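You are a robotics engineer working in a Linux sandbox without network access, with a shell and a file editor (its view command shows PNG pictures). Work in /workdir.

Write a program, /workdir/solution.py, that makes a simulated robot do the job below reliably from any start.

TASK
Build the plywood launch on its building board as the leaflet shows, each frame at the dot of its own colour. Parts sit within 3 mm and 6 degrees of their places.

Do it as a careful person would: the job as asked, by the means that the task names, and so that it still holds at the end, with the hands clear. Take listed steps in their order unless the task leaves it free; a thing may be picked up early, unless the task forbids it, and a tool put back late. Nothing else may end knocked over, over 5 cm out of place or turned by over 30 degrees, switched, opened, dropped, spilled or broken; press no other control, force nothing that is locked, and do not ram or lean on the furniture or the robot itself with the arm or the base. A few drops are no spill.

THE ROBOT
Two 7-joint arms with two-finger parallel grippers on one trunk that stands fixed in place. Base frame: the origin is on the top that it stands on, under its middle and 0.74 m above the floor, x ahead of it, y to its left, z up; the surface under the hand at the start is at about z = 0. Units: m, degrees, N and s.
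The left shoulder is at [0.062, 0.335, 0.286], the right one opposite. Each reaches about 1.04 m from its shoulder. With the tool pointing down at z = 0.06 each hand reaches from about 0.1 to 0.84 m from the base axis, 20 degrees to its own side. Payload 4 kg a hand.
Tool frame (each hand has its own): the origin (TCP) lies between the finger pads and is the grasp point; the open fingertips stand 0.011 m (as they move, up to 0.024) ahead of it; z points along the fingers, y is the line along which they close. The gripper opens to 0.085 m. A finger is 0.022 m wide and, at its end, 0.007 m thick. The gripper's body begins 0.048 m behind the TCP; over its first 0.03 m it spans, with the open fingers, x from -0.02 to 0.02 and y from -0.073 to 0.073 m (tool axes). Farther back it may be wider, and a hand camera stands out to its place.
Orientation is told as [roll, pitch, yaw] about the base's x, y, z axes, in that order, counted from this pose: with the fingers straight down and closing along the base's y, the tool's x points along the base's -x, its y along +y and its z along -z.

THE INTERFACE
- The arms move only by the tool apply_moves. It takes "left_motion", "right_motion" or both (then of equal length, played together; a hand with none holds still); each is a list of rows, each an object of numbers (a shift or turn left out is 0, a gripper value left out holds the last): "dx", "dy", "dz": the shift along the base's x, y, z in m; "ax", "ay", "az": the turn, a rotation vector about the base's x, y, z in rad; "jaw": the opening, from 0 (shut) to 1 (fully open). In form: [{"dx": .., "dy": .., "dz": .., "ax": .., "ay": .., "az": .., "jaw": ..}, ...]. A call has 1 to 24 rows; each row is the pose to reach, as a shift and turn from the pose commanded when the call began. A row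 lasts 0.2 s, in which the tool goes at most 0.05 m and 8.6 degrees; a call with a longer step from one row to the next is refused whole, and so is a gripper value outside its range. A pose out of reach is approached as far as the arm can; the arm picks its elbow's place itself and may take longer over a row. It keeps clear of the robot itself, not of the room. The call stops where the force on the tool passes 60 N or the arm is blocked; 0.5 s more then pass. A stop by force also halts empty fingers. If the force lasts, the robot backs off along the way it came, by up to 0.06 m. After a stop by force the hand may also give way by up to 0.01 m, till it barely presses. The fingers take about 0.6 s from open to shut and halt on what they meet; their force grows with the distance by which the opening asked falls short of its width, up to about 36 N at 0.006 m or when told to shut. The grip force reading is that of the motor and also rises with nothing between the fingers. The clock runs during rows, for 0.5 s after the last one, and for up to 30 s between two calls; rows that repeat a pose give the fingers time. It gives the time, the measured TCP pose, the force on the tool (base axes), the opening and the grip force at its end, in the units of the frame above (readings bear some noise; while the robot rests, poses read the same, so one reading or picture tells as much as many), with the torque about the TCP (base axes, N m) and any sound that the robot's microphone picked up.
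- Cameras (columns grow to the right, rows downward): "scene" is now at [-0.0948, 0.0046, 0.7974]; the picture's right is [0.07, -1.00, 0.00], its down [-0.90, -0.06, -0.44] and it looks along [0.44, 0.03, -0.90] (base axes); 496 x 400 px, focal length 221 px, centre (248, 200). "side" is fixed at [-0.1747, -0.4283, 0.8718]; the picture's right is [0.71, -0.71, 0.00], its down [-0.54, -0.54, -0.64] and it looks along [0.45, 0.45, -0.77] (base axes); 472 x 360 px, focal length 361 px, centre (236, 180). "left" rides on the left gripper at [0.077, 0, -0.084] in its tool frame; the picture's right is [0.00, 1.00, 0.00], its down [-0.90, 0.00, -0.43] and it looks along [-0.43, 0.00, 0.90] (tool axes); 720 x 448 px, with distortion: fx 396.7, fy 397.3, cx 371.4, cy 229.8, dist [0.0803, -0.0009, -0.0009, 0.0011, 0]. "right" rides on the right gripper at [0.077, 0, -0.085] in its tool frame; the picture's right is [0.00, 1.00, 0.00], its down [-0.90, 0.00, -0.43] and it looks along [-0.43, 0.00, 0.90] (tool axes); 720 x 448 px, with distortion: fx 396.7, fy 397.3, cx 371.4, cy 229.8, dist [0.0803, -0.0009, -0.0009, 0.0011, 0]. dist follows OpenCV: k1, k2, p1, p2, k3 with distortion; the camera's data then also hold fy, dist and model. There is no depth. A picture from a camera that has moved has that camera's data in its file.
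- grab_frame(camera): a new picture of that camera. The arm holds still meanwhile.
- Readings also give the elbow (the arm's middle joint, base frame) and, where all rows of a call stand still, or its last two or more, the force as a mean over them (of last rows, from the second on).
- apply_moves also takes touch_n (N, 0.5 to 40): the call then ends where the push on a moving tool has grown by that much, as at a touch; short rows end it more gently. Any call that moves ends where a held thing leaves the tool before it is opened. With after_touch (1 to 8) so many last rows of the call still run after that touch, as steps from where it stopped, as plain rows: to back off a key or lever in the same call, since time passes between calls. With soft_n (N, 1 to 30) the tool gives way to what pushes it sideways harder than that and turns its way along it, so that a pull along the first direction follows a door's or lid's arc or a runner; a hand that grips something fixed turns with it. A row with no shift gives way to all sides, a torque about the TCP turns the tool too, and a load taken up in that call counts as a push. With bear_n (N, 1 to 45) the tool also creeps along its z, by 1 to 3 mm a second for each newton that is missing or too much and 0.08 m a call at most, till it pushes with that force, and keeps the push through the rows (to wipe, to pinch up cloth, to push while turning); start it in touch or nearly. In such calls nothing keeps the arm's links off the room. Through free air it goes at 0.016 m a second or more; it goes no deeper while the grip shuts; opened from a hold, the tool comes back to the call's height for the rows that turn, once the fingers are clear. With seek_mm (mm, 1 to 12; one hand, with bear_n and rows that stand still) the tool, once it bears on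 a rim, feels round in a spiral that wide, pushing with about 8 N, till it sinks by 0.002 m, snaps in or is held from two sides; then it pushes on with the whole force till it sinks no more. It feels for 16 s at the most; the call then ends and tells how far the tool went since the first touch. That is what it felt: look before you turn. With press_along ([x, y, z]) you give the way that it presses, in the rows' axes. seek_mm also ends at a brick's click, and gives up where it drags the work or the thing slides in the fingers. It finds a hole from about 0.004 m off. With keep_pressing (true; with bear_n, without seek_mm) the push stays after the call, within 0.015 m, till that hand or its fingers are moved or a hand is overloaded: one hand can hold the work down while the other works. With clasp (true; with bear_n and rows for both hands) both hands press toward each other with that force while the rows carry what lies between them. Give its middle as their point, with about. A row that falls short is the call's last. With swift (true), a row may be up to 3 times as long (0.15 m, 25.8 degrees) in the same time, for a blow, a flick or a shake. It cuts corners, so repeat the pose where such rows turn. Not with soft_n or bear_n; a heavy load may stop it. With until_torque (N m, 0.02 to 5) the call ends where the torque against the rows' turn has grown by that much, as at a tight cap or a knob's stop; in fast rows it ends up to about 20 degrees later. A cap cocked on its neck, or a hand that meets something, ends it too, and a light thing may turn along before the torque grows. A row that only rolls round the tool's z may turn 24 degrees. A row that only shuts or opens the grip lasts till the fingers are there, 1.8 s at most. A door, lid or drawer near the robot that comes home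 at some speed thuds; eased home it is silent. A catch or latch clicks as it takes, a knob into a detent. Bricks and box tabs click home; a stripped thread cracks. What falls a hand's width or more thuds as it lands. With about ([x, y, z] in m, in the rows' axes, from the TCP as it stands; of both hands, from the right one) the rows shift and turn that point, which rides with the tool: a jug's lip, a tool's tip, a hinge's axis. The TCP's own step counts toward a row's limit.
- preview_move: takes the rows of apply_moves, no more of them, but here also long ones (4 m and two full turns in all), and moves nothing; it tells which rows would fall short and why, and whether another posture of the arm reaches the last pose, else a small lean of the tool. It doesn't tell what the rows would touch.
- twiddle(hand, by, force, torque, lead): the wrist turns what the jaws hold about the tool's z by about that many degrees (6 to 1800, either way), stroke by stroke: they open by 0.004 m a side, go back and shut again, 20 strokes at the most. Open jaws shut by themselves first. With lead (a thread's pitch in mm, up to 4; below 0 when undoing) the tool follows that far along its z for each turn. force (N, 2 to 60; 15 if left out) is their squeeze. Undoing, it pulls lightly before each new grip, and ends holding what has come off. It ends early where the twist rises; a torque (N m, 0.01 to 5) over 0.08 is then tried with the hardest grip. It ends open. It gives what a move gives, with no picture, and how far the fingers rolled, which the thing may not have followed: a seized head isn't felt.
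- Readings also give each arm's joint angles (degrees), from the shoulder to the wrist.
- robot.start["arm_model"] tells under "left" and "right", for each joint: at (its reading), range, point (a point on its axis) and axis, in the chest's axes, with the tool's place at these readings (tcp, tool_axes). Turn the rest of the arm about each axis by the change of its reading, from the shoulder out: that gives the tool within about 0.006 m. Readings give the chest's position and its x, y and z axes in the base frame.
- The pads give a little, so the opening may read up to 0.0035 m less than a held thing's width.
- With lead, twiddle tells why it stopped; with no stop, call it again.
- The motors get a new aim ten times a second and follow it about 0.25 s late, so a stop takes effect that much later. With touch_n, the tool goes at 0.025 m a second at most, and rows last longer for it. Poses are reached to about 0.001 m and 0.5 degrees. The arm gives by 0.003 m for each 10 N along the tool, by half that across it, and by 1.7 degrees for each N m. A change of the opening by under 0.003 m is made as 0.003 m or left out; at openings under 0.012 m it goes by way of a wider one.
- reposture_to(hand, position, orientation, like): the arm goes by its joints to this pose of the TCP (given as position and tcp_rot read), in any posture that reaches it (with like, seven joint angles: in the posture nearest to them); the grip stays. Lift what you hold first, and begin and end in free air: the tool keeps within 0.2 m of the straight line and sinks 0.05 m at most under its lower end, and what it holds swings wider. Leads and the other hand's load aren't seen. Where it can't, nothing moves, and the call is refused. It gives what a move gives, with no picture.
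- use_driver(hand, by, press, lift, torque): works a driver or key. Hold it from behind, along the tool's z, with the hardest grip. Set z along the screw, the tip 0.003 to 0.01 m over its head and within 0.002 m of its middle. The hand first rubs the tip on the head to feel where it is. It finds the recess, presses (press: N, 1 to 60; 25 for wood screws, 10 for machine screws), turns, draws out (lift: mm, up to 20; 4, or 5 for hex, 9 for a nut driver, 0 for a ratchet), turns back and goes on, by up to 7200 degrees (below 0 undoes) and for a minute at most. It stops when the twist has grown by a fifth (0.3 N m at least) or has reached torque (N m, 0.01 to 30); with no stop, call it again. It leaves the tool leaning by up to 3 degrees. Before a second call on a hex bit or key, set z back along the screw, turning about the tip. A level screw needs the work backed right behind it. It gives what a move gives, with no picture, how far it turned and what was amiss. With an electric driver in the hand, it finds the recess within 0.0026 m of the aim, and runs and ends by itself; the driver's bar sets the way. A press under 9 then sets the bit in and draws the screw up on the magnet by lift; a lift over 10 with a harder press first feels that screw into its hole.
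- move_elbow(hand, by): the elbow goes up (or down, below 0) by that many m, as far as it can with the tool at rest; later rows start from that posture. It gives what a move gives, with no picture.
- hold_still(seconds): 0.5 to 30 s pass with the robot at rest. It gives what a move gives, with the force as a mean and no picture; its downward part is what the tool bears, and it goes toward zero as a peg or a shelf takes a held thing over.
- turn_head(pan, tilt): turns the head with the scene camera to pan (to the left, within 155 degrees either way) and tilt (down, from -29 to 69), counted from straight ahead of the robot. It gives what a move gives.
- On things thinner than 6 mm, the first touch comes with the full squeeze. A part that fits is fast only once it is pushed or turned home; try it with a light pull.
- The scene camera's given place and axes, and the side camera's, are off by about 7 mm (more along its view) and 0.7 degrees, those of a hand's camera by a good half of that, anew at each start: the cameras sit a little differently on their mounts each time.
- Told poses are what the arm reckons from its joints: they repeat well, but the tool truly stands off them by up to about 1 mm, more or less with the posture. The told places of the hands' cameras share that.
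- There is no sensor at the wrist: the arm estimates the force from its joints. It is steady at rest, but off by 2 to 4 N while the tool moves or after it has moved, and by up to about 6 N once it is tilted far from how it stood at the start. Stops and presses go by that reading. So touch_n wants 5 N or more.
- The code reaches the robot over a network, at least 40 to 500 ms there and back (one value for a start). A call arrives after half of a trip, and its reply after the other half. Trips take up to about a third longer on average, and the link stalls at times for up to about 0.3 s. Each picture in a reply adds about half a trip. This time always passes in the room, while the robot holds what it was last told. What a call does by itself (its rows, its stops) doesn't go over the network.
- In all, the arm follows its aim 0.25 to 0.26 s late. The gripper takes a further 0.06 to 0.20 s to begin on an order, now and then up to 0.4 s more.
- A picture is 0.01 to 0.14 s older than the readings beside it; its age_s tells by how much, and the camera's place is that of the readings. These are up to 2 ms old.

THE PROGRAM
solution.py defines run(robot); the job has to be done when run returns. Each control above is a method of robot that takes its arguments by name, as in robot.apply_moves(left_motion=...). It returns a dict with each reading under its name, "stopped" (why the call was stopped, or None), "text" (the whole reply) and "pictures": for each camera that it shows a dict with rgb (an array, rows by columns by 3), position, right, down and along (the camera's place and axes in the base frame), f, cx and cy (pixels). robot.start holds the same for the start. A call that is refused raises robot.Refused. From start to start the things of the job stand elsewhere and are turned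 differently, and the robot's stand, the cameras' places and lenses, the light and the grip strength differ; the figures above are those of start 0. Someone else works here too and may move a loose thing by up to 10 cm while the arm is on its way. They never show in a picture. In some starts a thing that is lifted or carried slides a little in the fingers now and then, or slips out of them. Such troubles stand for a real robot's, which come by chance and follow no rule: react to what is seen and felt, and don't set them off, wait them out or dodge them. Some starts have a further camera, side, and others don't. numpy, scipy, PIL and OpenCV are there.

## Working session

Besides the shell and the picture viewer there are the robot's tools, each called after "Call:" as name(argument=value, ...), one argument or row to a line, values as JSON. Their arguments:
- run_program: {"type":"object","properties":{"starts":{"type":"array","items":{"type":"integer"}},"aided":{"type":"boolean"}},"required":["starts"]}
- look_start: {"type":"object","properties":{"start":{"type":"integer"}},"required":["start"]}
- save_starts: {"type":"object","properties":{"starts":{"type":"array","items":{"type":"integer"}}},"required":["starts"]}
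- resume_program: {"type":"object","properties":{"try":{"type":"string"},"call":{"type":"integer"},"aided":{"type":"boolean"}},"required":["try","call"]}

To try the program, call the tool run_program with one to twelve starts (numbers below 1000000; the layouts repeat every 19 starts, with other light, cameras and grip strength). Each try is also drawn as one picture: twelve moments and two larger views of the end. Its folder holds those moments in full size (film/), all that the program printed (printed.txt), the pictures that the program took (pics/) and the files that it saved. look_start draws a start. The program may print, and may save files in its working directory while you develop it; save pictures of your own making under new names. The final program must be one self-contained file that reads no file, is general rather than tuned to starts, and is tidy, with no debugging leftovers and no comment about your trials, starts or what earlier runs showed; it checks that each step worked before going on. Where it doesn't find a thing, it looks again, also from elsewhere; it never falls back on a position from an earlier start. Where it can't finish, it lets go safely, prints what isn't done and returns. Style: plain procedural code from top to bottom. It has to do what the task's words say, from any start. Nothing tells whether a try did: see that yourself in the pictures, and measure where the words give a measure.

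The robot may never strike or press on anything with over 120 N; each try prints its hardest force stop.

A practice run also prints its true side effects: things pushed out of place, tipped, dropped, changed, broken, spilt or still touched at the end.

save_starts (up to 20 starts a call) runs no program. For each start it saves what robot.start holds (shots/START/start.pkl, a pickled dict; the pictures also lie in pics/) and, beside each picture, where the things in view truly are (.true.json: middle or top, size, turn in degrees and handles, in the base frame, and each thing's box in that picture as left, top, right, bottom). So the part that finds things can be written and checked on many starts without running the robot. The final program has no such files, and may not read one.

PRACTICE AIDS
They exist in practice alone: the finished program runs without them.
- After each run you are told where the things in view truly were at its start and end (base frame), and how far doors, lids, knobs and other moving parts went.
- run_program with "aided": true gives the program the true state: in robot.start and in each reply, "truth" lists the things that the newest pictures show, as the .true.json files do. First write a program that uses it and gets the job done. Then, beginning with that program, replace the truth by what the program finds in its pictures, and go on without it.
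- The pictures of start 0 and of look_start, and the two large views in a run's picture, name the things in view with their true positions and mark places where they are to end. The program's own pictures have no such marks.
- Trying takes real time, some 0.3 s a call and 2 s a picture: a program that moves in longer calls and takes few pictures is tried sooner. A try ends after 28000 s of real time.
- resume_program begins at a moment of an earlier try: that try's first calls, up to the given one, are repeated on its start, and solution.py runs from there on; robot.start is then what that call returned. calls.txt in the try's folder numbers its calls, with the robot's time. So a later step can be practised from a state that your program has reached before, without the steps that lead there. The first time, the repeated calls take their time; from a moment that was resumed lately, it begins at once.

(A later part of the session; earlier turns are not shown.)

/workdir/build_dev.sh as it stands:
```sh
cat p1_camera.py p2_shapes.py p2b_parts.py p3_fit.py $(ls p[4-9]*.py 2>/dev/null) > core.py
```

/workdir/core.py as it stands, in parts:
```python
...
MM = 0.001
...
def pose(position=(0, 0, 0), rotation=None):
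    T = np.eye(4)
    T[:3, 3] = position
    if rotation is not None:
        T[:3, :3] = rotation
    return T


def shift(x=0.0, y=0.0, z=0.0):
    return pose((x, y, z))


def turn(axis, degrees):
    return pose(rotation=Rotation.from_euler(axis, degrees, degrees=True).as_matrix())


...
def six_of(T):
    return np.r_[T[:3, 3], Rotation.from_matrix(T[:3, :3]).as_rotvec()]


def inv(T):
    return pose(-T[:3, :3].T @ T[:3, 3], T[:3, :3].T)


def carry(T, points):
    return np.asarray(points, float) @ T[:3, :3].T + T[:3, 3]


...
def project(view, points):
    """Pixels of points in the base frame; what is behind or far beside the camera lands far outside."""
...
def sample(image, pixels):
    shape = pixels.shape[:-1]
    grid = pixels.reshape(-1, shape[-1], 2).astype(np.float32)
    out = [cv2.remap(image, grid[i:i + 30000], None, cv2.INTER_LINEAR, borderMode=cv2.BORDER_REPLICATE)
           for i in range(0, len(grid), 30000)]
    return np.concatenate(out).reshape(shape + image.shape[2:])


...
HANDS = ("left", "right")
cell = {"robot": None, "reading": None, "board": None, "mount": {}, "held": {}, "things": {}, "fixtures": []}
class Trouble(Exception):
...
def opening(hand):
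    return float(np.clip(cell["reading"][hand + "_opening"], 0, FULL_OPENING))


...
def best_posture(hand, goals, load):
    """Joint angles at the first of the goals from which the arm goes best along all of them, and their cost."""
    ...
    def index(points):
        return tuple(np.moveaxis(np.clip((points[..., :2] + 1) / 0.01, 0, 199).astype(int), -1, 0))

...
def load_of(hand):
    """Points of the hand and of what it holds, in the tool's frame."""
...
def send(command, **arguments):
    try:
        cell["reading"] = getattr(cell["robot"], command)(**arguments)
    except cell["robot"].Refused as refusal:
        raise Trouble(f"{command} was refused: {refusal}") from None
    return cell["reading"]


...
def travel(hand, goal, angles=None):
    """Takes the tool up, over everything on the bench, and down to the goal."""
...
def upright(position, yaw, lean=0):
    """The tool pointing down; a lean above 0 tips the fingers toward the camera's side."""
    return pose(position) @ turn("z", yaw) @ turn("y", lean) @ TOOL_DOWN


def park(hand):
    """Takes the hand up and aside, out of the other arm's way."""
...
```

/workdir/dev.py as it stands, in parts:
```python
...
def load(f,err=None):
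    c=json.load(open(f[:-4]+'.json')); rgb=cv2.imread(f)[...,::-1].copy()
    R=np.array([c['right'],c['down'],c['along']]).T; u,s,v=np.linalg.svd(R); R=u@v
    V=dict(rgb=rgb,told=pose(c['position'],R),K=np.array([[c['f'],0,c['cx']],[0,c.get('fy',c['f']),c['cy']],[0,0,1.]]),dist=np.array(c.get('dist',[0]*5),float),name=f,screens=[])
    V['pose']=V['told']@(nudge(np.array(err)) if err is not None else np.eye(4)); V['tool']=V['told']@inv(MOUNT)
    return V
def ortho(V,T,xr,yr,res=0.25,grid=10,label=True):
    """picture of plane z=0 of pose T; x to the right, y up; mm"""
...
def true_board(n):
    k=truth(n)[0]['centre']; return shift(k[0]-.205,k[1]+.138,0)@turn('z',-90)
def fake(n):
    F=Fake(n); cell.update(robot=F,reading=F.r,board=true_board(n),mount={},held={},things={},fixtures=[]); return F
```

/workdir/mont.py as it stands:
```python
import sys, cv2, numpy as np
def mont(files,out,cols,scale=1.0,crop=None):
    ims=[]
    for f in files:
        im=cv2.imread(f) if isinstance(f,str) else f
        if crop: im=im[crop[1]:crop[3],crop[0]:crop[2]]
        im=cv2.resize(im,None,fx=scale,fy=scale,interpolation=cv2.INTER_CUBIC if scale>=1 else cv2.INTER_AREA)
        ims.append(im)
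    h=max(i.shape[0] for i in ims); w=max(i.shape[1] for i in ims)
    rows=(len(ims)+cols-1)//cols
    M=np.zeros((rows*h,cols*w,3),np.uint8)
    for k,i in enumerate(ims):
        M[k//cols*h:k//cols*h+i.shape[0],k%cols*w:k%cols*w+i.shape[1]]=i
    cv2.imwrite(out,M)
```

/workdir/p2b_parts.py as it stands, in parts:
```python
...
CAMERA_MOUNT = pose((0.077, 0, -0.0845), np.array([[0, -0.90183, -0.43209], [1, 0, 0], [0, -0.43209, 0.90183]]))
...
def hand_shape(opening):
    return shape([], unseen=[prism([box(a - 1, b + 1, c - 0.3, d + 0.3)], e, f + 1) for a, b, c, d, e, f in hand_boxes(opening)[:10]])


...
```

View /workdir/view/a.png

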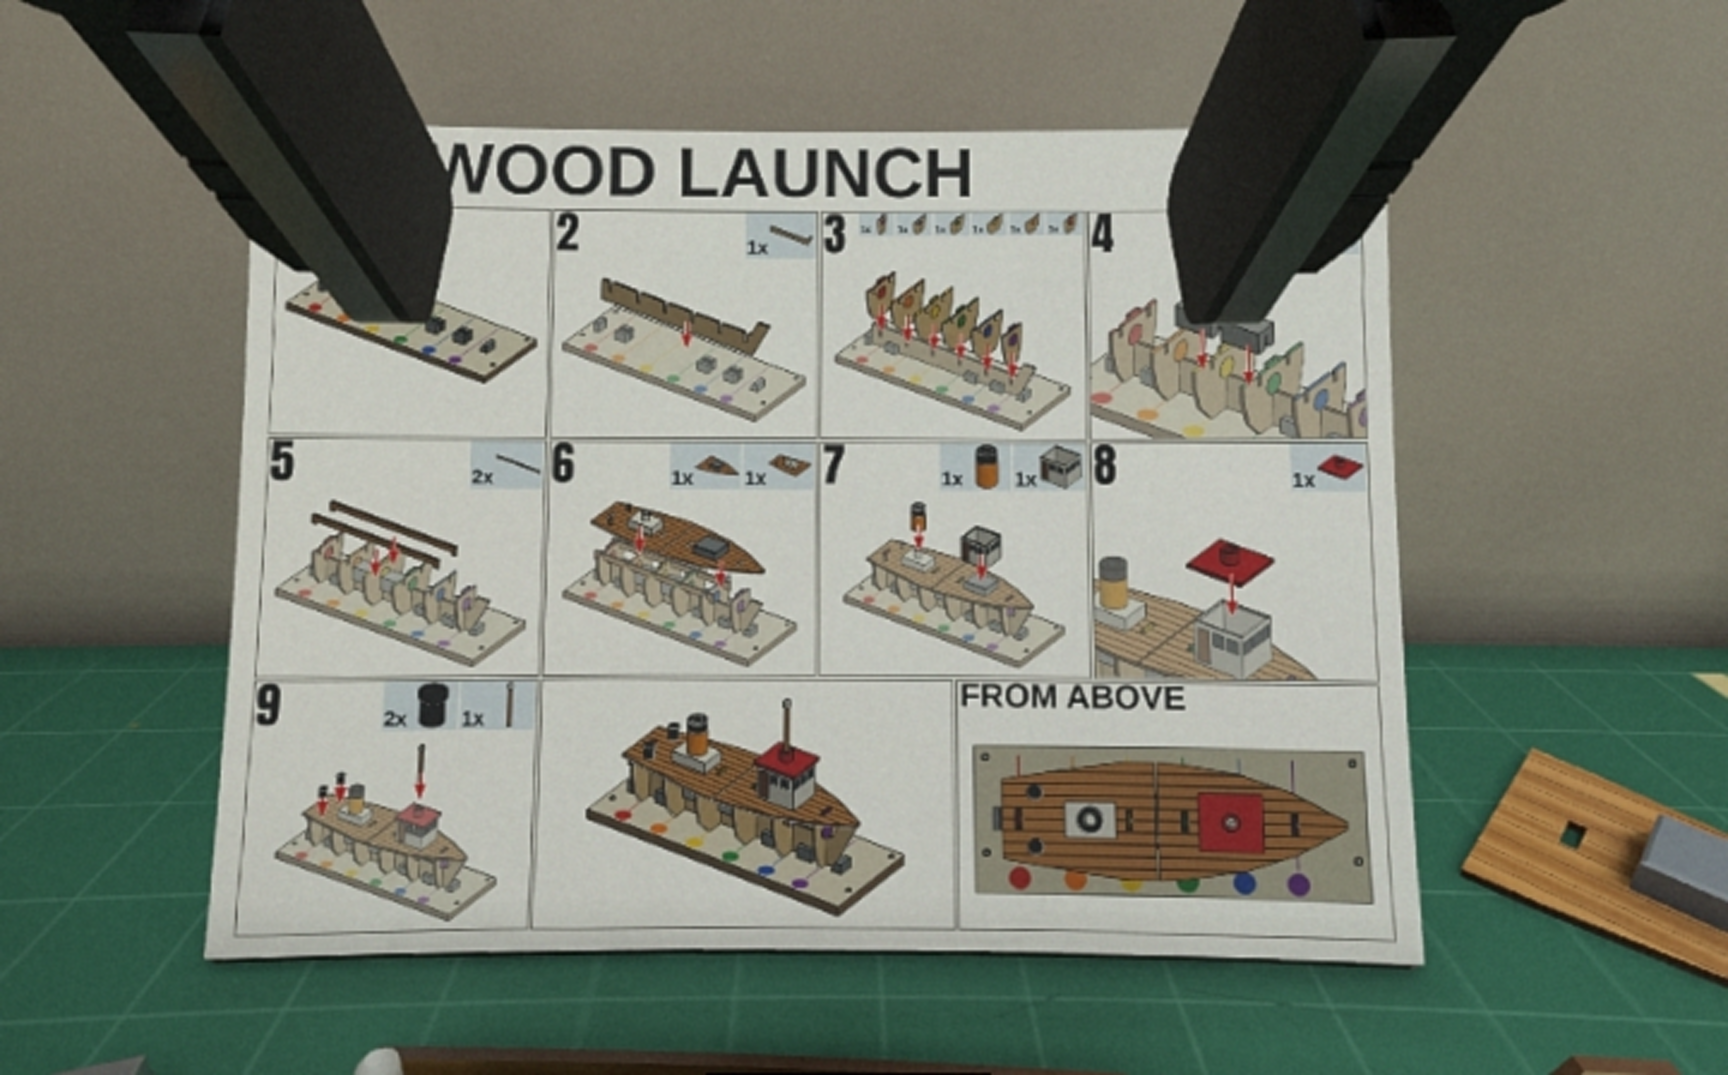

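View /workdir/view/b.png

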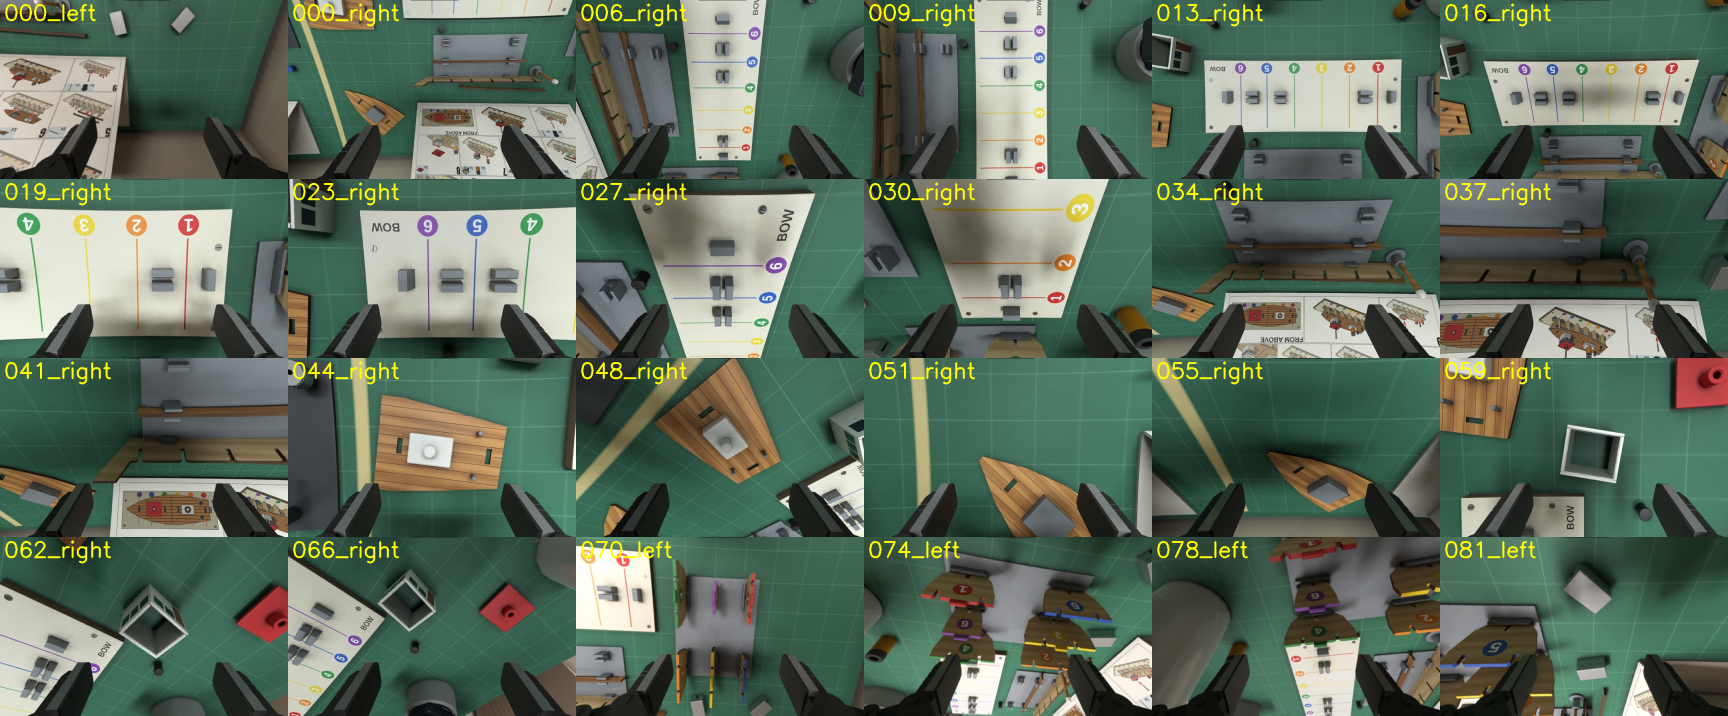

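```bash
cd /workdir && cat > t3.py <<'EOF'
from dev import *
ims=[]
for n in range(19):
    V=load(f'shots/{n}/pics/000_scene.png')
    im=ortho(V,shift(z=.012)@turn('z',-90),(-650,500),(-50,750),3.0,0)
    B=true_board(n); c=carry(inv(turn('z',-90))@B,np.array([(-39.7,-64.8,0),(309.7,-64.8,0),(309.7,64.8,0),(-39.7,64.8,0)])*MM)/MM
    cv2.polylines(im,[np.c_[(c[:,0]+650)/3,(750-c[:,1])/3].astype(np.int32)],True,(255,0,255),1)
    cv2.putText(im,str(n),(5,20),0,.7,(0,255,255),2); ims.append(im)
mont(ims,'view/a.png',5)
EOF
python3 t3.py
```

```text
(no output)
```

View /workdir/view/a.png

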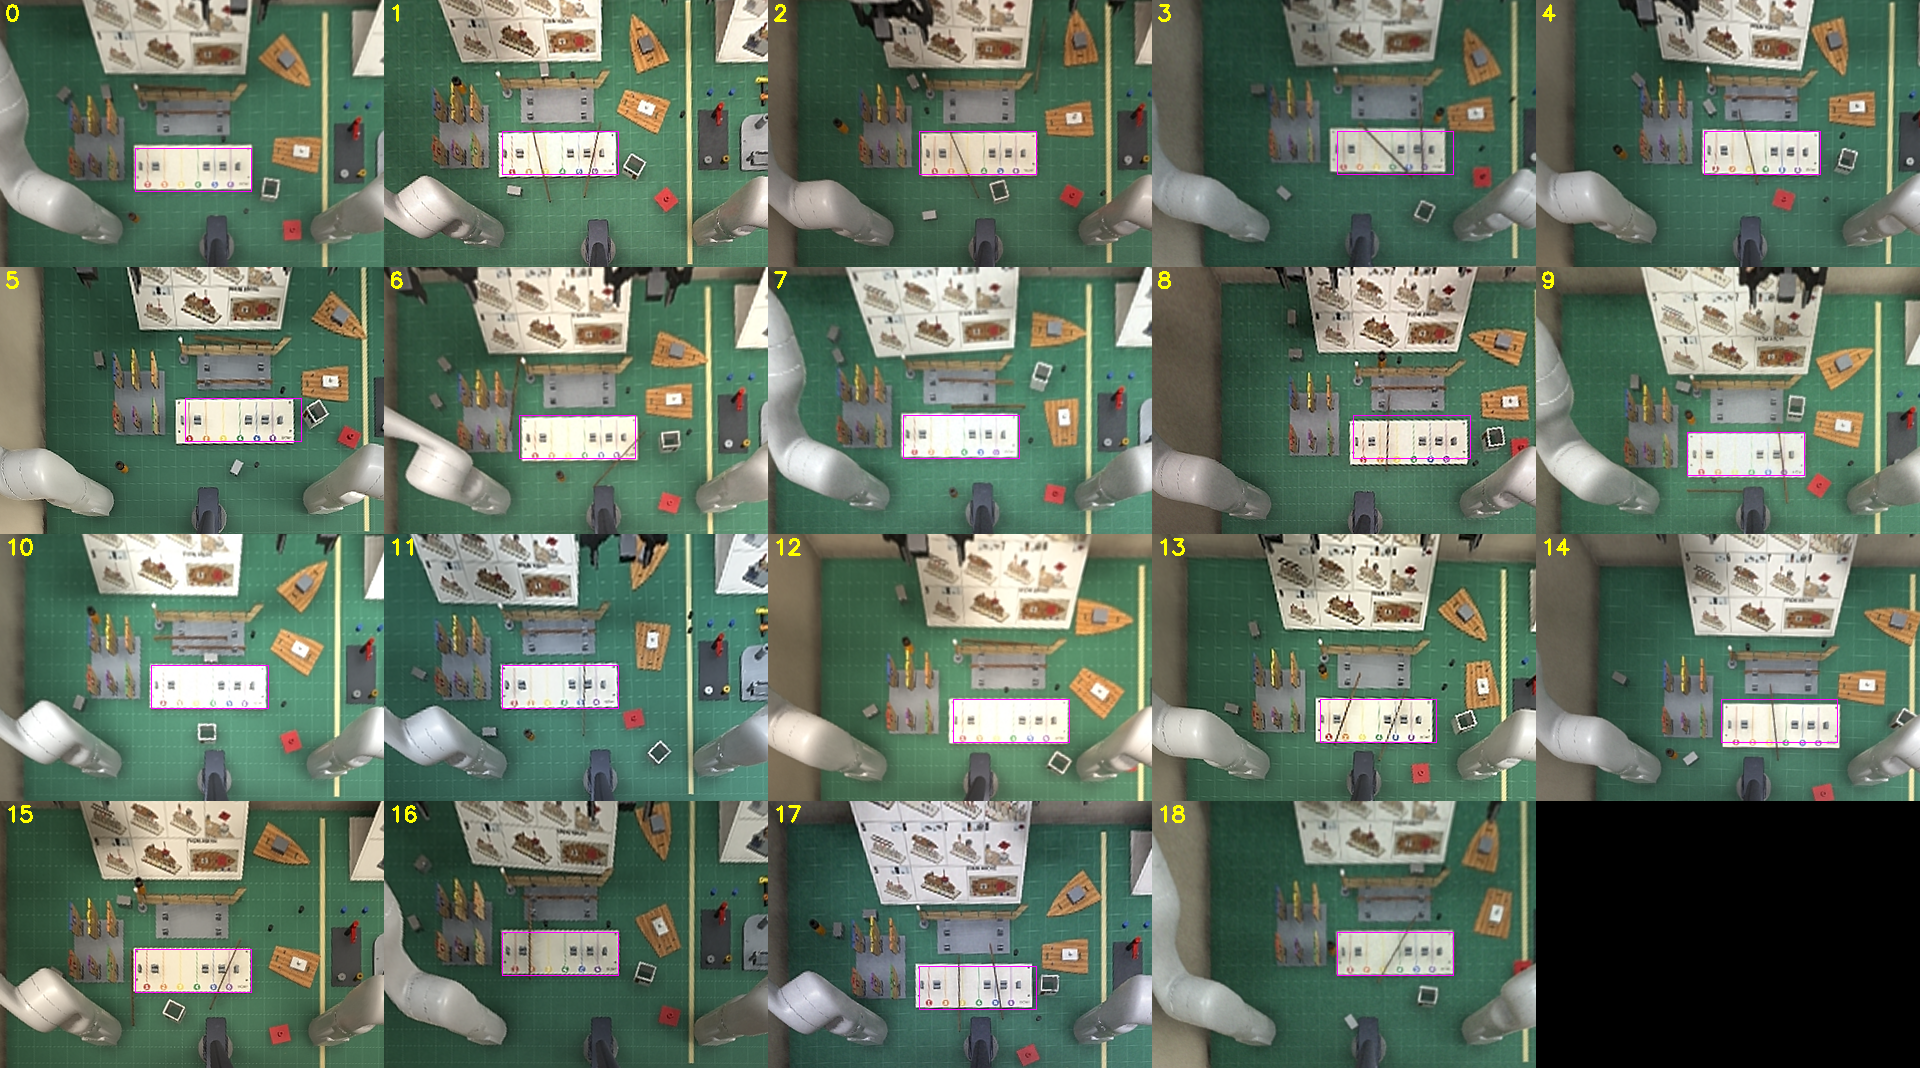

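```bash
cd /workdir && cat > p5_see.py <<'EOF'


# ---------------------------------------------------------------- pictures

def as_view(camera, picture):
    u, _, v = np.linalg.svd(np.array([picture["right"], picture["down"], picture["along"]], float).T)
    view = {"camera": camera, "rgb": np.ascontiguousarray(picture["rgb"], np.uint8), "told": pose(picture["position"], u @ v),
            "K": np.array([[picture["f"], 0, picture["cx"]], [0, picture.get("fy", picture["f"]), picture["cy"]], [0, 0, 1.0]]),
            "dist": np.array(picture.get("dist", np.zeros(5)), float), "screens": []}
    view["pose"] = view["told"] @ cell["mount"].get(camera, np.eye(4))
    return view


def take_picture(camera):
    view = as_view(camera, send("grab_frame", camera=camera)["pictures"][camera])
    if camera in HANDS:
        view["tool"] = view["told"] @ inv(CAMERA_MOUNT)
        view["opening"] = opening(camera)
        view["screens"] = [(hand_shape(opening(camera)), view["tool"])]
    return view


def looking_at(point, distance, yaw, lean):
    """The tool's pose that puts the point in the middle of its camera's picture."""
    T = upright((0, 0, 0), yaw, lean)
    return pose(point - carry(T @ CAMERA_MOUNT, (0, 0, distance))) @ T


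def spot_board(view):
    """The board's rough pose, as a bright oblong in the head's picture; None if there is none."""
    x, y = np.meshgrid(np.arange(-0.2, 0.4, 0.003), np.arange(-0.05, 0.75, 0.003))
    x = np.c_[x - 0.6, x]
    y = np.c_[y, y]
    best = (0.3, None)
    for yaw in range(-130, -49, 2):
        places = carry(shift(0.33, 0, 0.012) @ turn("z", yaw), np.stack([x + 0.2, y - 0.35, 0 * x], -1))
        light = sample(view["rgb"].min(2).astype(np.float32), project(view, places))
        light /= np.percentile(light, 98)
        inside, around = cv2.blur(light, (113, 39)), cv2.blur(light, (127, 53))
        merit = inside - (around * 127 * 53 - inside * 113 * 39) / (127 * 53 - 113 * 39)
        at = np.unravel_index(np.argmax(merit), merit.shape)
        if merit[at] > best[0]:
            best = (merit[at], pose(places[at] * [1, 1, 0]) @ turn("z", yaw) @ shift(-0.135))
    return best[1]
EOF
python3 - <<'EOF'
import re
s=open('/workdir/p5_see.py').read()
s=s.replace('''    x, y = np.meshgrid(np.arange(-0.2, 0.4, 0.003), np.arange(-0.05, 0.75, 0.003))
    x = np.c_[x - 0.6, x]
    y = np.c_[y, y]
''','''    x, y = np.meshgrid(np.arange(-0.6, 0.6, 0.003), np.arange(-0.35, 0.35, 0.003))
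''').replace("np.stack([x + 0.2, y - 0.35, 0 * x], -1)","np.stack([x, y, 0 * x], -1)")
open('/workdir/p5_see.py','w').write(s)
EOF
sh build_dev.sh; cat > t3.py <<'EOF'
from dev import *
import time
for n in range(19):
    F=fake(n); t=time.time(); V=as_view('scene',F.start['pictures']['scene']); B=spot_board(V)
    print(n,(six_of(inv(true_board(n))@B)*1e3).round(1),round(time.time()-t,2))
EOF
python3 t3.py
```

```text
0 [ 4. 13.  0.  0.  0.  0.] 0.69
1 [-15.   2.   0.   0.   0.   0.] 0.69
2 [5. 2. 0. 0. 0. 0.] 0.69
3 [-23.  14.   0.   0.   0.   0.] 0.7
4 [-424.5  657.8    0.     0.     0.  -418.9] 0.68
5 [-32.   5.   0.   0.   0.   0.] 0.69
6 [ 4. -2.  0.  0.  0.  0.] 0.69
7 [-5. 10.  0.  0.  0.  0.] 0.71
8 [ -4. -11.   0.   0.   0.   0.] 0.7
9 [-1.  0.  0.  0.  0.  0.] 0.74
10 [-7.  5.  0.  0.  0.  0.] 0.74
11 [-3.  8.  0.  0.  0.  0.] 0.74
12 [-375.7  820.7    0.     0.     0.  -558.5] 0.73
13 [-18.   6.   0.   0.   0.   0.] 0.71
14 [10. -9.  0.  0.  0.  0.] 0.71
15 [-498.6 -203.3    0.     0.     0.   663.2] 0.73
16 [-358.7  -69.9    0.     0.     0.  -418.9] 0.71
17 [-10.  12.   0.   0.   0.   0.] 0.72
18 [1. 8. 0. 0. 0. 0.] 0.7
```

```bash
cd /workdir && python3 - <<'EOF'
s=open('/workdir/p5_see.py').read()
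i=s.index('def spot_board')
s=s[:i]+'''def spot_board(view):
    """The board's rough pose, as a bright oblong amid the green mat in the head's picture; None if there is none."""
    rgb = view["rgb"].astype(np.float32)
    light = np.minimum(rgb.min(2) / np.percentile(rgb.min(2), 99.5), 1)
    green = (rgb[..., 1] > 1.25 * rgb[..., 0]).astype(np.float32)
    grid = np.stack(np.meshgrid(np.arange(-0.6, 0.6, 0.003), np.arange(-0.35, 0.35, 0.003), [0.0]), -1)[:, :, 0]
    best = (0.9, None)
    for yaw in range(-130, -49, 2):
        places = carry(shift(0.33, 0, 0.012) @ turn("z", yaw), grid)
        pixels = project(view, places)
        bright, mat = sample(light, pixels), sample(green, pixels)
        merit = cv2.blur(bright - mat, (115, 41)) + (cv2.blur(mat, (127, 53)) * 127 * 53 - cv2.blur(mat, (117, 43)) * 117 * 43) / 1700
        at = np.unravel_index(np.argmax(merit), merit.shape)
        if merit[at] > best[0]:
            best = (merit[at], pose(places[at] * [1, 1, 0]) @ turn("z", yaw) @ shift(-0.135))
    print(best[0])
    return best[1]
'''
open('/workdir/p5_see.py','w').write(s)
EOF
sh build_dev.sh; python3 t3.py | paste - -; sed -i '/print(best\[0\])/d' p5_see.py
```

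```text
1.5532368	0 [ 1. 10.  0.  0.  0.  0.] 0.44
1.589947	1 [-9. -4.  0.  0.  0.  0.] 0.42
1.5404732	2 [ 5. -1.  0.  0.  0.  0.] 0.44
1.5947587	3 [-23.   8.   0.   0.   0.   0.] 0.42
1.6531308	4 [ -7.3   5.9   0.    0.    0.  -34.9] 0.41
1.6425636	5 [-26.  -4.   0.   0.   0.   0.] 0.44
1.6212671	6 [ 7. -5.  0.  0.  0.  0.] 0.41
1.7182095	7 [-5.  4.  0.  0.  0.  0.] 0.42
1.6118813	8 [-10. -17.   0.   0.   0.   0.] 0.42
1.6603882	9 [ 2. -3.  0.  0.  0.  0.] 0.43
1.7494814	10 [-7.  2.  0.  0.  0.  0.] 0.44
1.7559044	11 [-6.  5.  0.  0.  0.  0.] 0.42
1.4879577	12 [-11.   0.   0.   0.   0.   0.] 0.41
1.649535	13 [-12.   0.   0.   0.   0.   0.] 0.44
1.6710033	14 [  7. -15.   0.   0.   0.   0.] 0.45
1.4801748	15 [-5.  4.  0.  0.  0.  0.] 0.42
1.5583768	16 [0. 5. 0. 0. 0. 0.] 0.41
1.7170982	17 [-13.   6.   0.   0.   0.   0.] 0.42
1.5582637	18 [-2.  5.  0.  0.  0.  0.] 0.43
```

```bash
cd /workdir && cat > m_survey.py <<'EOF'


VIEWS={'left':[(110,0,.28,110,5),(110,-60,.36,-100,10),(90,140,.40,180,20),(-230,200,.42,180,25),(-200,-110,.40,180,0)],
'right':[(150,0,.28,-110,5),(190,110,.38,100,15),(180,-130,.40,190,0),(440,-110,.42,180,0),(430,270,.42,180,25)]}
def run(robot):
    import pickle
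    cell.update(robot=robot, reading=robot.start)
    cell["board"] = spot_board(as_view("scene", robot.start["pictures"]["scene"]))
    log = []
    try:
        park('right')
        for h in HANDS:
            for x,y,d,yaw,lean in VIEWS[h]:
                T=looking_at(carry(cell['board'],(x*MM,y*MM,0)),d,yaw,lean); q,c=best_posture(h,[T],load_of(h))
                if q is None:
                    print('skip',h,x,y); continue
                travel(h,T,q)
                V=take_picture(h); V['reading']={k:v for k,v in cell['reading'].items() if k!='pictures'}; V['planned']=q; log.append(V)
            park(h)
        V=take_picture('scene'); log.append(V)
    except Trouble as e:
        print('TROUBLE',e)
    print('t',cell['reading']['t'])
    pickle.dump((cell['board'],log),open('log.pkl','wb'))
EOF
sh build_dev.sh; cat core.py m_survey.py > solution.py
```

```text
(no output)
```

Call:
run_program(
  starts=[1,2,3],
)

```text
start 1: the program crashed; ended at 16 s after 3 calls; force stops 0; side effects: none; picture: runs/006_start1/film.png
truly, at the start (base frame, m): plywood keel middle [0.495, 0.117, 0.035], turned -90.0 degrees; red dot frame middle [0.285, 0.455, 0.039], turned -90.0 degrees; orange dot frame middle [0.415, 0.35, 0.035], turned -90.0 degrees; yellow dot frame middle [0.415, 0.403, 0.039], turned -90.0 degrees; green dot frame middle [0.285, 0.35, 0.039], turned -90.0 degrees; blue dot frame middle [0.415, 0.455, 0.035], turned -90.0 degrees; purple dot frame middle [0.285, 0.403, 0.039], turned -90.0 degrees; ballast saddle middle [0.182, 0.248, 0.011], turned 81.0 degrees; ballast saddle middle [0.537, 0.155, 0.011], turned 6.0 degrees; deck stringer middle [0.272, 0.015, 0.015], turned 167.0 degrees; deck stringer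 middle [0.258, 0.168, 0.015], turned -167.0 degrees; aft deck middle [0.428, -0.137, 0.016], turned -112.0 degrees; fore deck middle [0.633, -0.14, 0.009], turned 22.0 degrees; wheelhouse middle [0.245, -0.107, 0.022], turned 59.0 degrees; wheelhouse roof middle [0.154, -0.205, 0.012], turned -140.0 degrees; ship funnel middle [0.492, 0.406, 0.021], turned 90.0 degrees
truly, at the end (base frame, m): plywood keel middle [0.495, 0.117, 0.035], turned -90.0 degrees; red dot frame middle [0.285, 0.455, 0.039], turned -90.0 degrees; orange dot frame middle [0.415, 0.35, 0.035], turned -90.0 degrees; yellow dot frame middle [0.415, 0.403, 0.039], turned -90.0 degrees; green dot frame middle [0.285, 0.35, 0.039], turned -90.0 degrees; blue dot frame middle [0.415, 0.455, 0.035], turned -90.0 degrees; purple dot frame middle [0.285, 0.403, 0.039], turned -90.0 degrees; ballast saddle middle [0.182, 0.248, 0.011], turned 81.0 degrees; ballast saddle middle [0.537, 0.155, 0.011], turned 6.0 degrees; deck stringer middle [0.272, 0.015, 0.015], turned 167.0 degrees; deck stringer middle [0.258, 0.168, 0.015], turned -167.0 degrees; aft deck middle [0.428, -0.137, 0.016], turned -112.0 degrees; fore deck middle [0.633, -0.14, 0.009], turned 22.0 degrees; wheelhouse middle [0.245, -0.107, 0.022], turned 59.0 degrees; wheelhouse roof middle [0.154, -0.205, 0.012], turned -140.0 degrees; ship funnel middle [0.492, 0.406, 0.021], turned 90.0 degrees
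Traceback (most recent call last):
  File "solution.py", line 735, in run
    V=take_picture(h); V['reading']={k:v for k,v in cell['reading'].items() if k!='pictures'}; V['planned']=q; log.append(V)
  File "solution.py", line 691, in take_picture
    view["opening"] = opening(camera)
                      ~~~~~~~^^^^^^^^
  File "solution.py", line 404, in opening
    return float(np.clip(cell["reading"][hand + "_opening"], 0, FULL_OPENING))
                         ~~~~~~~~~~~~~~~^^^^^^^^^^^^^^^^^^^
KeyError: 'left_opening'

start 2: the program crashed; ended at 16 s after 3 calls; force stops 0; side effects: none; picture: runs/006_start2/film.png
truly, at the start (base frame, m): plywood keel middle [0.495, 0.017, 0.035], turned -90.0 degrees; red dot frame middle [0.285, 0.355, 0.039], turned -90.0 degrees; orange dot frame middle [0.415, 0.25, 0.035], turned -90.0 degrees; yellow dot frame middle [0.415, 0.303, 0.039], turned -90.0 degrees; green dot frame middle [0.285, 0.25, 0.039], turned -90.0 degrees; blue dot frame middle [0.415, 0.355, 0.035], turned -90.0 degrees; purple dot frame middle [0.285, 0.303, 0.039], turned -90.0 degrees; ballast saddle middle [0.104, 0.17, 0.011], turned 98.0 degrees; ballast saddle middle [0.507, 0.218, 0.011], turned -151.0 degrees; deck stringer middle [0.261, 0.067, 0.015], turned 23.0 degrees; deck stringer middle [0.594, -0.167, 0.008], turned -7.0 degrees; aft deck middle [0.395, -0.256, 0.016], turned -85.0 degrees; fore deck middle [0.653, -0.284, 0.009], turned 7.0 degrees; wheelhouse middle [0.17, -0.04, 0.022], turned -164.0 degrees; wheelhouse roof middle [0.163, -0.261, 0.012], turned 62.0 degrees; ship funnel middle [0.374, 0.438, 0.021], turned -44.0 degrees
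truly, at the end (base frame, m): plywood keel middle [0.495, 0.017, 0.035], turned -90.0 degrees; red dot frame middle [0.285, 0.355, 0.039], turned -90.0 degrees; orange dot frame middle [0.415, 0.25, 0.035], turned -90.0 degrees; yellow dot frame middle [0.415, 0.303, 0.039], turned -90.0 degrees; green dot frame middle [0.285, 0.25, 0.039], turned -90.0 degrees; blue dot frame middle [0.415, 0.355, 0.035], turned -90.0 degrees; purple dot frame middle [0.285, 0.303, 0.039], turned -90.0 degrees; ballast saddle middle [0.104, 0.17, 0.011], turned 98.0 degrees; ballast saddle middle [0.507, 0.218, 0.011], turned -151.0 degrees; deck stringer middle [0.261, 0.067, 0.015], turned 23.0 degrees; deck stringer middle [0.594, -0.167, 0.008], turned -7.0 degrees; aft deck middle [0.395, -0.256, 0.016], turned -85.0 degrees; fore deck middle [0.653, -0.284, 0.009], turned 7.0 degrees; wheelhouse middle [0.17, -0.04, 0.022], turned -164.0 degrees; wheelhouse roof middle [0.163, -0.261, 0.012], turned 62.0 degrees; ship funnel middle [0.374, 0.438, 0.021], turned -44.0 degrees
Traceback (most recent call last):
  File "solution.py", line 735, in run
    V=take_picture(h); V['reading']={k:v for k,v in cell['reading'].items() if k!='pictures'}; V['planned']=q; log.append(V)
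  File "solution.py", line 691, in take_picture
    view["opening"] = opening(camera)
                      ~~~~~~~^^^^^^^^
  File "solution.py", line 404, in opening
    return float(np.clip(cell["reading"][hand + "_opening"], 0, FULL_OPENING))
                         ~~~~~~~~~~~~~~~^^^^^^^^^^^^^^^^^^^
KeyError: 'left_opening'

start 3: the program crashed; ended at 15 s after 3 calls; force stops 0; side effects: none; picture: runs/006_start3/film.png
truly, at the start (base frame, m): plywood keel middle [0.495, -0.083, 0.035], turned -90.0 degrees; red dot frame middle [0.285, 0.255, 0.039], turned -90.0 degrees; orange dot frame middle [0.415, 0.15, 0.035], turned -90.0 degrees; yellow dot frame middle [0.415, 0.203, 0.039], turned -90.0 degrees; green dot frame middle [0.285, 0.15, 0.039], turned -90.0 degrees; blue dot frame middle [0.415, 0.255, 0.035], turned -90.0 degrees; purple dot frame middle [0.285, 0.203, 0.039], turned -90.0 degrees; ballast saddle middle [0.157, 0.234, 0.011], turned 47.0 degrees; ballast saddle middle [0.468, 0.31, 0.011], turned 95.0 degrees; deck stringer middle [0.322, -0.183, 0.015], turned 2.0 degrees; deck stringer middle [0.288, -0.074, 0.015], turned -135.0 degrees; aft deck middle [0.399, -0.338, 0.016], turned -84.0 degrees; fore deck middle [0.589, -0.356, 0.009], turned 21.0 degrees; wheelhouse middle [0.097, -0.186, 0.022], turned -25.0 degrees; wheelhouse roof middle [0.209, -0.371, 0.012], turned 3.0 degrees; ship funnel middle [0.392, -0.234, 0.021], turned -94.0 degrees
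truly, at the end (base frame, m): plywood keel middle [0.495, -0.083, 0.035], turned -90.0 degrees; red dot frame middle [0.285, 0.255, 0.039], turned -90.0 degrees; orange dot frame middle [0.415, 0.15, 0.035], turned -90.0 degrees; yellow dot frame middle [0.415, 0.203, 0.039], turned -90.0 degrees; green dot frame middle [0.285, 0.15, 0.039], turned -90.0 degrees; blue dot frame middle [0.415, 0.255, 0.035], turned -90.0 degrees; purple dot frame middle [0.285, 0.203, 0.039], turned -90.0 degrees; ballast saddle middle [0.157, 0.234, 0.011], turned 47.0 degrees; ballast saddle middle [0.468, 0.31, 0.011], turned 95.0 degrees; deck stringer middle [0.322, -0.183, 0.015], turned 2.0 degrees; deck stringer middle [0.288, -0.074, 0.015], turned -135.0 degrees; aft deck middle [0.399, -0.338, 0.016], turned -84.0 degrees; fore deck middle [0.589, -0.356, 0.009], turned 21.0 degrees; wheelhouse middle [0.097, -0.186, 0.022], turned -25.0 degrees; wheelhouse roof middle [0.209, -0.371, 0.012], turned 3.0 degrees; ship funnel middle [0.392, -0.234, 0.021], turned -94.0 degrees
Traceback (most recent call last):
  File "solution.py", line 735, in run
    V=take_picture(h); V['reading']={k:v for k,v in cell['reading'].items() if k!='pictures'}; V['planned']=q; log.append(V)
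  File "solution.py", line 691, in take_picture
    view["opening"] = opening(camera)
                      ~~~~~~~^^^^^^^^
  File "solution.py", line 404, in opening
    return float(np.clip(cell["reading"][hand + "_opening"], 0, FULL_OPENING))
                         ~~~~~~~~~~~~~~~^^^^^^^^^^^^^^^^^^^
KeyError: 'left_opening'
```

```bash
ls /workdir/runs
```

```text
002_start1
003_start0
004_start0
005_start0
006_start1
006_start2
006_start3
```

```bash
cd /workdir && sed -i 's/as_view(camera, send("grab_frame", camera=camera)\["pictures"\]\[camera\])/as_view(camera, cell["robot"].grab_frame(camera=camera)["pictures"][camera])/' p5_see.py && sh build_dev.sh; cat core.py m_survey.py > solution.py
```

```text
(no output)
```

Call:
run_program(
  starts=[1,3,8],
)

```text
start 1: the program ran to its end; ended at 77 s after 25 calls; force stops 0; side effects: none; picture: runs/007_start1/film.png
truly, at the start (base frame, m): plywood keel middle [0.495, 0.117, 0.035], turned -90.0 degrees; red dot frame middle [0.285, 0.455, 0.039], turned -90.0 degrees; orange dot frame middle [0.415, 0.35, 0.035], turned -90.0 degrees; yellow dot frame middle [0.415, 0.403, 0.039], turned -90.0 degrees; green dot frame middle [0.285, 0.35, 0.039], turned -90.0 degrees; blue dot frame middle [0.415, 0.455, 0.035], turned -90.0 degrees; purple dot frame middle [0.285, 0.403, 0.039], turned -90.0 degrees; ballast saddle middle [0.182, 0.248, 0.011], turned 81.0 degrees; ballast saddle middle [0.537, 0.155, 0.011], turned 6.0 degrees; deck stringer middle [0.272, 0.015, 0.015], turned 167.0 degrees; deck stringer middle [0.258, 0.168, 0.015], turned -167.0 degrees; aft deck middle [0.428, -0.137, 0.016], turned -112.0 degrees; fore deck middle [0.633, -0.14, 0.009], turned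 22.0 degrees; wheelhouse middle [0.245, -0.107, 0.022], turned 59.0 degrees; wheelhouse roof middle [0.154, -0.205, 0.012], turned -140.0 degrees; ship funnel middle [0.492, 0.406, 0.021], turned 90.0 degrees
truly, at the end (base frame, m): plywood keel middle [0.495, 0.117, 0.035], turned -90.0 degrees; red dot frame middle [0.285, 0.455, 0.039], turned -90.0 degrees; orange dot frame middle [0.415, 0.35, 0.035], turned -90.0 degrees; yellow dot frame middle [0.415, 0.403, 0.039], turned -90.0 degrees; green dot frame middle [0.285, 0.35, 0.039], turned -90.0 degrees; blue dot frame middle [0.415, 0.455, 0.035], turned -90.0 degrees; purple dot frame middle [0.285, 0.403, 0.039], turned -90.0 degrees; ballast saddle middle [0.182, 0.248, 0.011], turned 81.0 degrees; ballast saddle middle [0.537, 0.155, 0.011], turned 6.0 degrees; deck stringer middle [0.272, 0.015, 0.015], turned 167.0 degrees; deck stringer middle [0.258, 0.168, 0.015], turned -167.0 degrees; aft deck middle [0.428, -0.137, 0.016], turned -112.0 degrees; fore deck middle [0.633, -0.14, 0.009], turned 22.0 degrees; wheelhouse middle [0.245, -0.107, 0.022], turned 59.0 degrees; wheelhouse roof middle [0.154, -0.205, 0.012], turned -140.0 degrees; ship funnel middle [0.492, 0.406, 0.021], turned 90.0 degrees
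t 76.5

start 3: the program ran to its end; ended at 65 s after 24 calls; force stops 0; side effects: none; picture: runs/007_start3/film.png
truly, at the start (base frame, m): plywood keel middle [0.495, -0.083, 0.035], turned -90.0 degrees; red dot frame middle [0.285, 0.255, 0.039], turned -90.0 degrees; orange dot frame middle [0.415, 0.15, 0.035], turned -90.0 degrees; yellow dot frame middle [0.415, 0.203, 0.039], turned -90.0 degrees; green dot frame middle [0.285, 0.15, 0.039], turned -90.0 degrees; blue dot frame middle [0.415, 0.255, 0.035], turned -90.0 degrees; purple dot frame middle [0.285, 0.203, 0.039], turned -90.0 degrees; ballast saddle middle [0.157, 0.234, 0.011], turned 47.0 degrees; ballast saddle middle [0.468, 0.31, 0.011], turned 95.0 degrees; deck stringer middle [0.322, -0.183, 0.015], turned 2.0 degrees; deck stringer middle [0.288, -0.074, 0.015], turned -135.0 degrees; aft deck middle [0.399, -0.338, 0.016], turned -84.0 degrees; fore deck middle [0.589, -0.356, 0.009], turned 21.0 degrees; wheelhouse middle [0.097, -0.186, 0.022], turned -25.0 degrees; wheelhouse roof middle [0.209, -0.371, 0.012], turned 3.0 degrees; ship funnel middle [0.392, -0.234, 0.021], turned -94.0 degrees
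truly, at the end (base frame, m): plywood keel middle [0.495, -0.083, 0.035], turned -90.0 degrees; red dot frame middle [0.285, 0.255, 0.039], turned -90.0 degrees; orange dot frame middle [0.415, 0.15, 0.035], turned -90.0 degrees; yellow dot frame middle [0.415, 0.203, 0.039], turned -90.0 degrees; green dot frame middle [0.285, 0.15, 0.039], turned -90.0 degrees; blue dot frame middle [0.415, 0.255, 0.035], turned -90.0 degrees; purple dot frame middle [0.285, 0.203, 0.039], turned -90.0 degrees; ballast saddle middle [0.157, 0.234, 0.011], turned 47.0 degrees; ballast saddle middle [0.468, 0.31, 0.011], turned 95.0 degrees; deck stringer middle [0.322, -0.183, 0.015], turned 2.0 degrees; deck stringer middle [0.288, -0.074, 0.015], turned -135.0 degrees; aft deck middle [0.399, -0.338, 0.016], turned -84.0 degrees; fore deck middle [0.589, -0.356, 0.009], turned 21.0 degrees; wheelhouse middle [0.097, -0.186, 0.022], turned -25.0 degrees; wheelhouse roof middle [0.209, -0.371, 0.012], turned 3.0 degrees; ship funnel middle [0.392, -0.234, 0.021], turned -94.0 degrees
t 64.3

start 8: the program ran to its end; ended at 67 s after 24 calls; force stops 0; side effects: none; picture: runs/007_start8/film.png
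truly, at the start (base frame, m): plywood keel middle [0.445, -0.133, 0.035], turned -90.0 degrees; red dot frame middle [0.235, 0.205, 0.039], turned -90.0 degrees; orange dot frame middle [0.365, 0.1, 0.035], turned -90.0 degrees; yellow dot frame middle [0.365, 0.153, 0.039], turned -90.0 degrees; green dot frame middle [0.235, 0.1, 0.039], turned -90.0 degrees; blue dot frame middle [0.365, 0.205, 0.035], turned -90.0 degrees; purple dot frame middle [0.235, 0.153, 0.039], turned -90.0 degrees; ballast saddle middle [0.503, 0.204, 0.011], turned 90.0 degrees; ballast saddle middle [0.611, 0.214, 0.011], turned 180.0 degrees; deck stringer middle [0.268, -0.068, 0.015], turned 178.0 degrees; deck stringer middle [0.4, -0.13, 0.015], turned -90.0 degrees; aft deck middle [0.358, -0.422, 0.016], turned -87.0 degrees; fore deck middle [0.546, -0.398, 0.009], turned 75.0 degrees; wheelhouse middle [0.242, -0.376, 0.022], turned -173.0 degrees; wheelhouse roof middle [0.221, -0.464, 0.012], turned -176.0 degrees; ship funnel middle [0.482, -0.052, 0.021], turned -145.0 degrees
truly, at the end (base frame, m): plywood keel middle [0.445, -0.133, 0.035], turned -90.0 degrees; red dot frame middle [0.235, 0.205, 0.039], turned -90.0 degrees; orange dot frame middle [0.365, 0.1, 0.035], turned -90.0 degrees; yellow dot frame middle [0.365, 0.153, 0.039], turned -90.0 degrees; green dot frame middle [0.235, 0.1, 0.039], turned -90.0 degrees; blue dot frame middle [0.365, 0.205, 0.035], turned -90.0 degrees; purple dot frame middle [0.235, 0.153, 0.039], turned -90.0 degrees; ballast saddle middle [0.503, 0.204, 0.011], turned 90.0 degrees; ballast saddle middle [0.611, 0.214, 0.011], turned 180.0 degrees; deck stringer middle [0.268, -0.068, 0.015], turned 178.0 degrees; deck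 stringer middle [0.4, -0.13, 0.015], turned -90.0 degrees; aft deck middle [0.358, -0.422, 0.016], turned -87.0 degrees; fore deck middle [0.546, -0.398, 0.009], turned 75.0 degrees; wheelhouse middle [0.242, -0.376, 0.022], turned -173.0 degrees; wheelhouse roof middle [0.221, -0.464, 0.012], turned -176.0 degrees; ship funnel middle [0.482, -0.052, 0.021], turned -145.0 degrees
t 66.3
```

```bash
ls /workdir/runs/007_start1; cat /workdir/runs/007_start1/calls.txt | cut -c1-150
```

```text
calls.txt
film
film.png
log.pkl
pics
printed.txt
solution.py
1 8.4 s reposture_to
2 15.2 s reposture_to
3 15.7 s grab_frame
4 25.5 s reposture_to
5 25.9 s grab_frame
6 32.0 s reposture_to
7 32.5 s grab_frame
8 37.8 s reposture_to
9 38.2 s grab_frame
10 40.6 s reposture_to
11 41.1 s grab_frame
12 43.1 s reposture_to
13 47.0 s reposture_to
14 50.5 s reposture_to
15 51.0 s grab_frame
16 59.4 s reposture_to
17 59.9 s grab_frame
18 65.2 s reposture_to
19 65.6 s grab_frame
20 68.5 s reposture_to
21 68.9 s grab_frame
22 71.4 s reposture_to
23 71.8 s grab_frame
24 76.5 s reposture_to
25 76.9 s grab_frame
```

```bash
cd /workdir && python3 -c "
from dev import *
B,log=pickle.load(open('runs/007_start8/log.pkl','rb'))
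mont([V['rgb'][...,::-1] for V in log],'view/a.png',3,0.85)
for V in log[:-1]: print(V['camera'],np.round(V['planned']-V['reading'][V['camera']+'_joint angles'],1))
"
```

```text
left [ 1.1 -0.   1.7 -0.  -1.2 -0.1  0.7]
left [ 0.8  0.9  1.9 -0.2 -1.1  0.7  1.1]
left [-0.1  0.  -0.2 -0.1  0.2  0.2 -0. ]
left [-0.1  0.  -0.5  0.1  0.5 -0.2 -0.6]
left [ 0.2  0.4  0.1 -0.1  0.1 -0.  -0.1]
right [ 2.1 -0.1  2.5 -0.  -0.7  0.2  1. ]
right [-0.2  0.1 -0.6 -0.1  0.3  0.2 -0.6]
right [ 2.2 -0.1  2.   0.1  0.2 -0.  -0.1]
right [-1.9  0.1 -1.2 -0.1 -0.5  0.1  1. ]
right [ 3.  -0.3  3.1  0.4  0.  -0.3  0. ]
```

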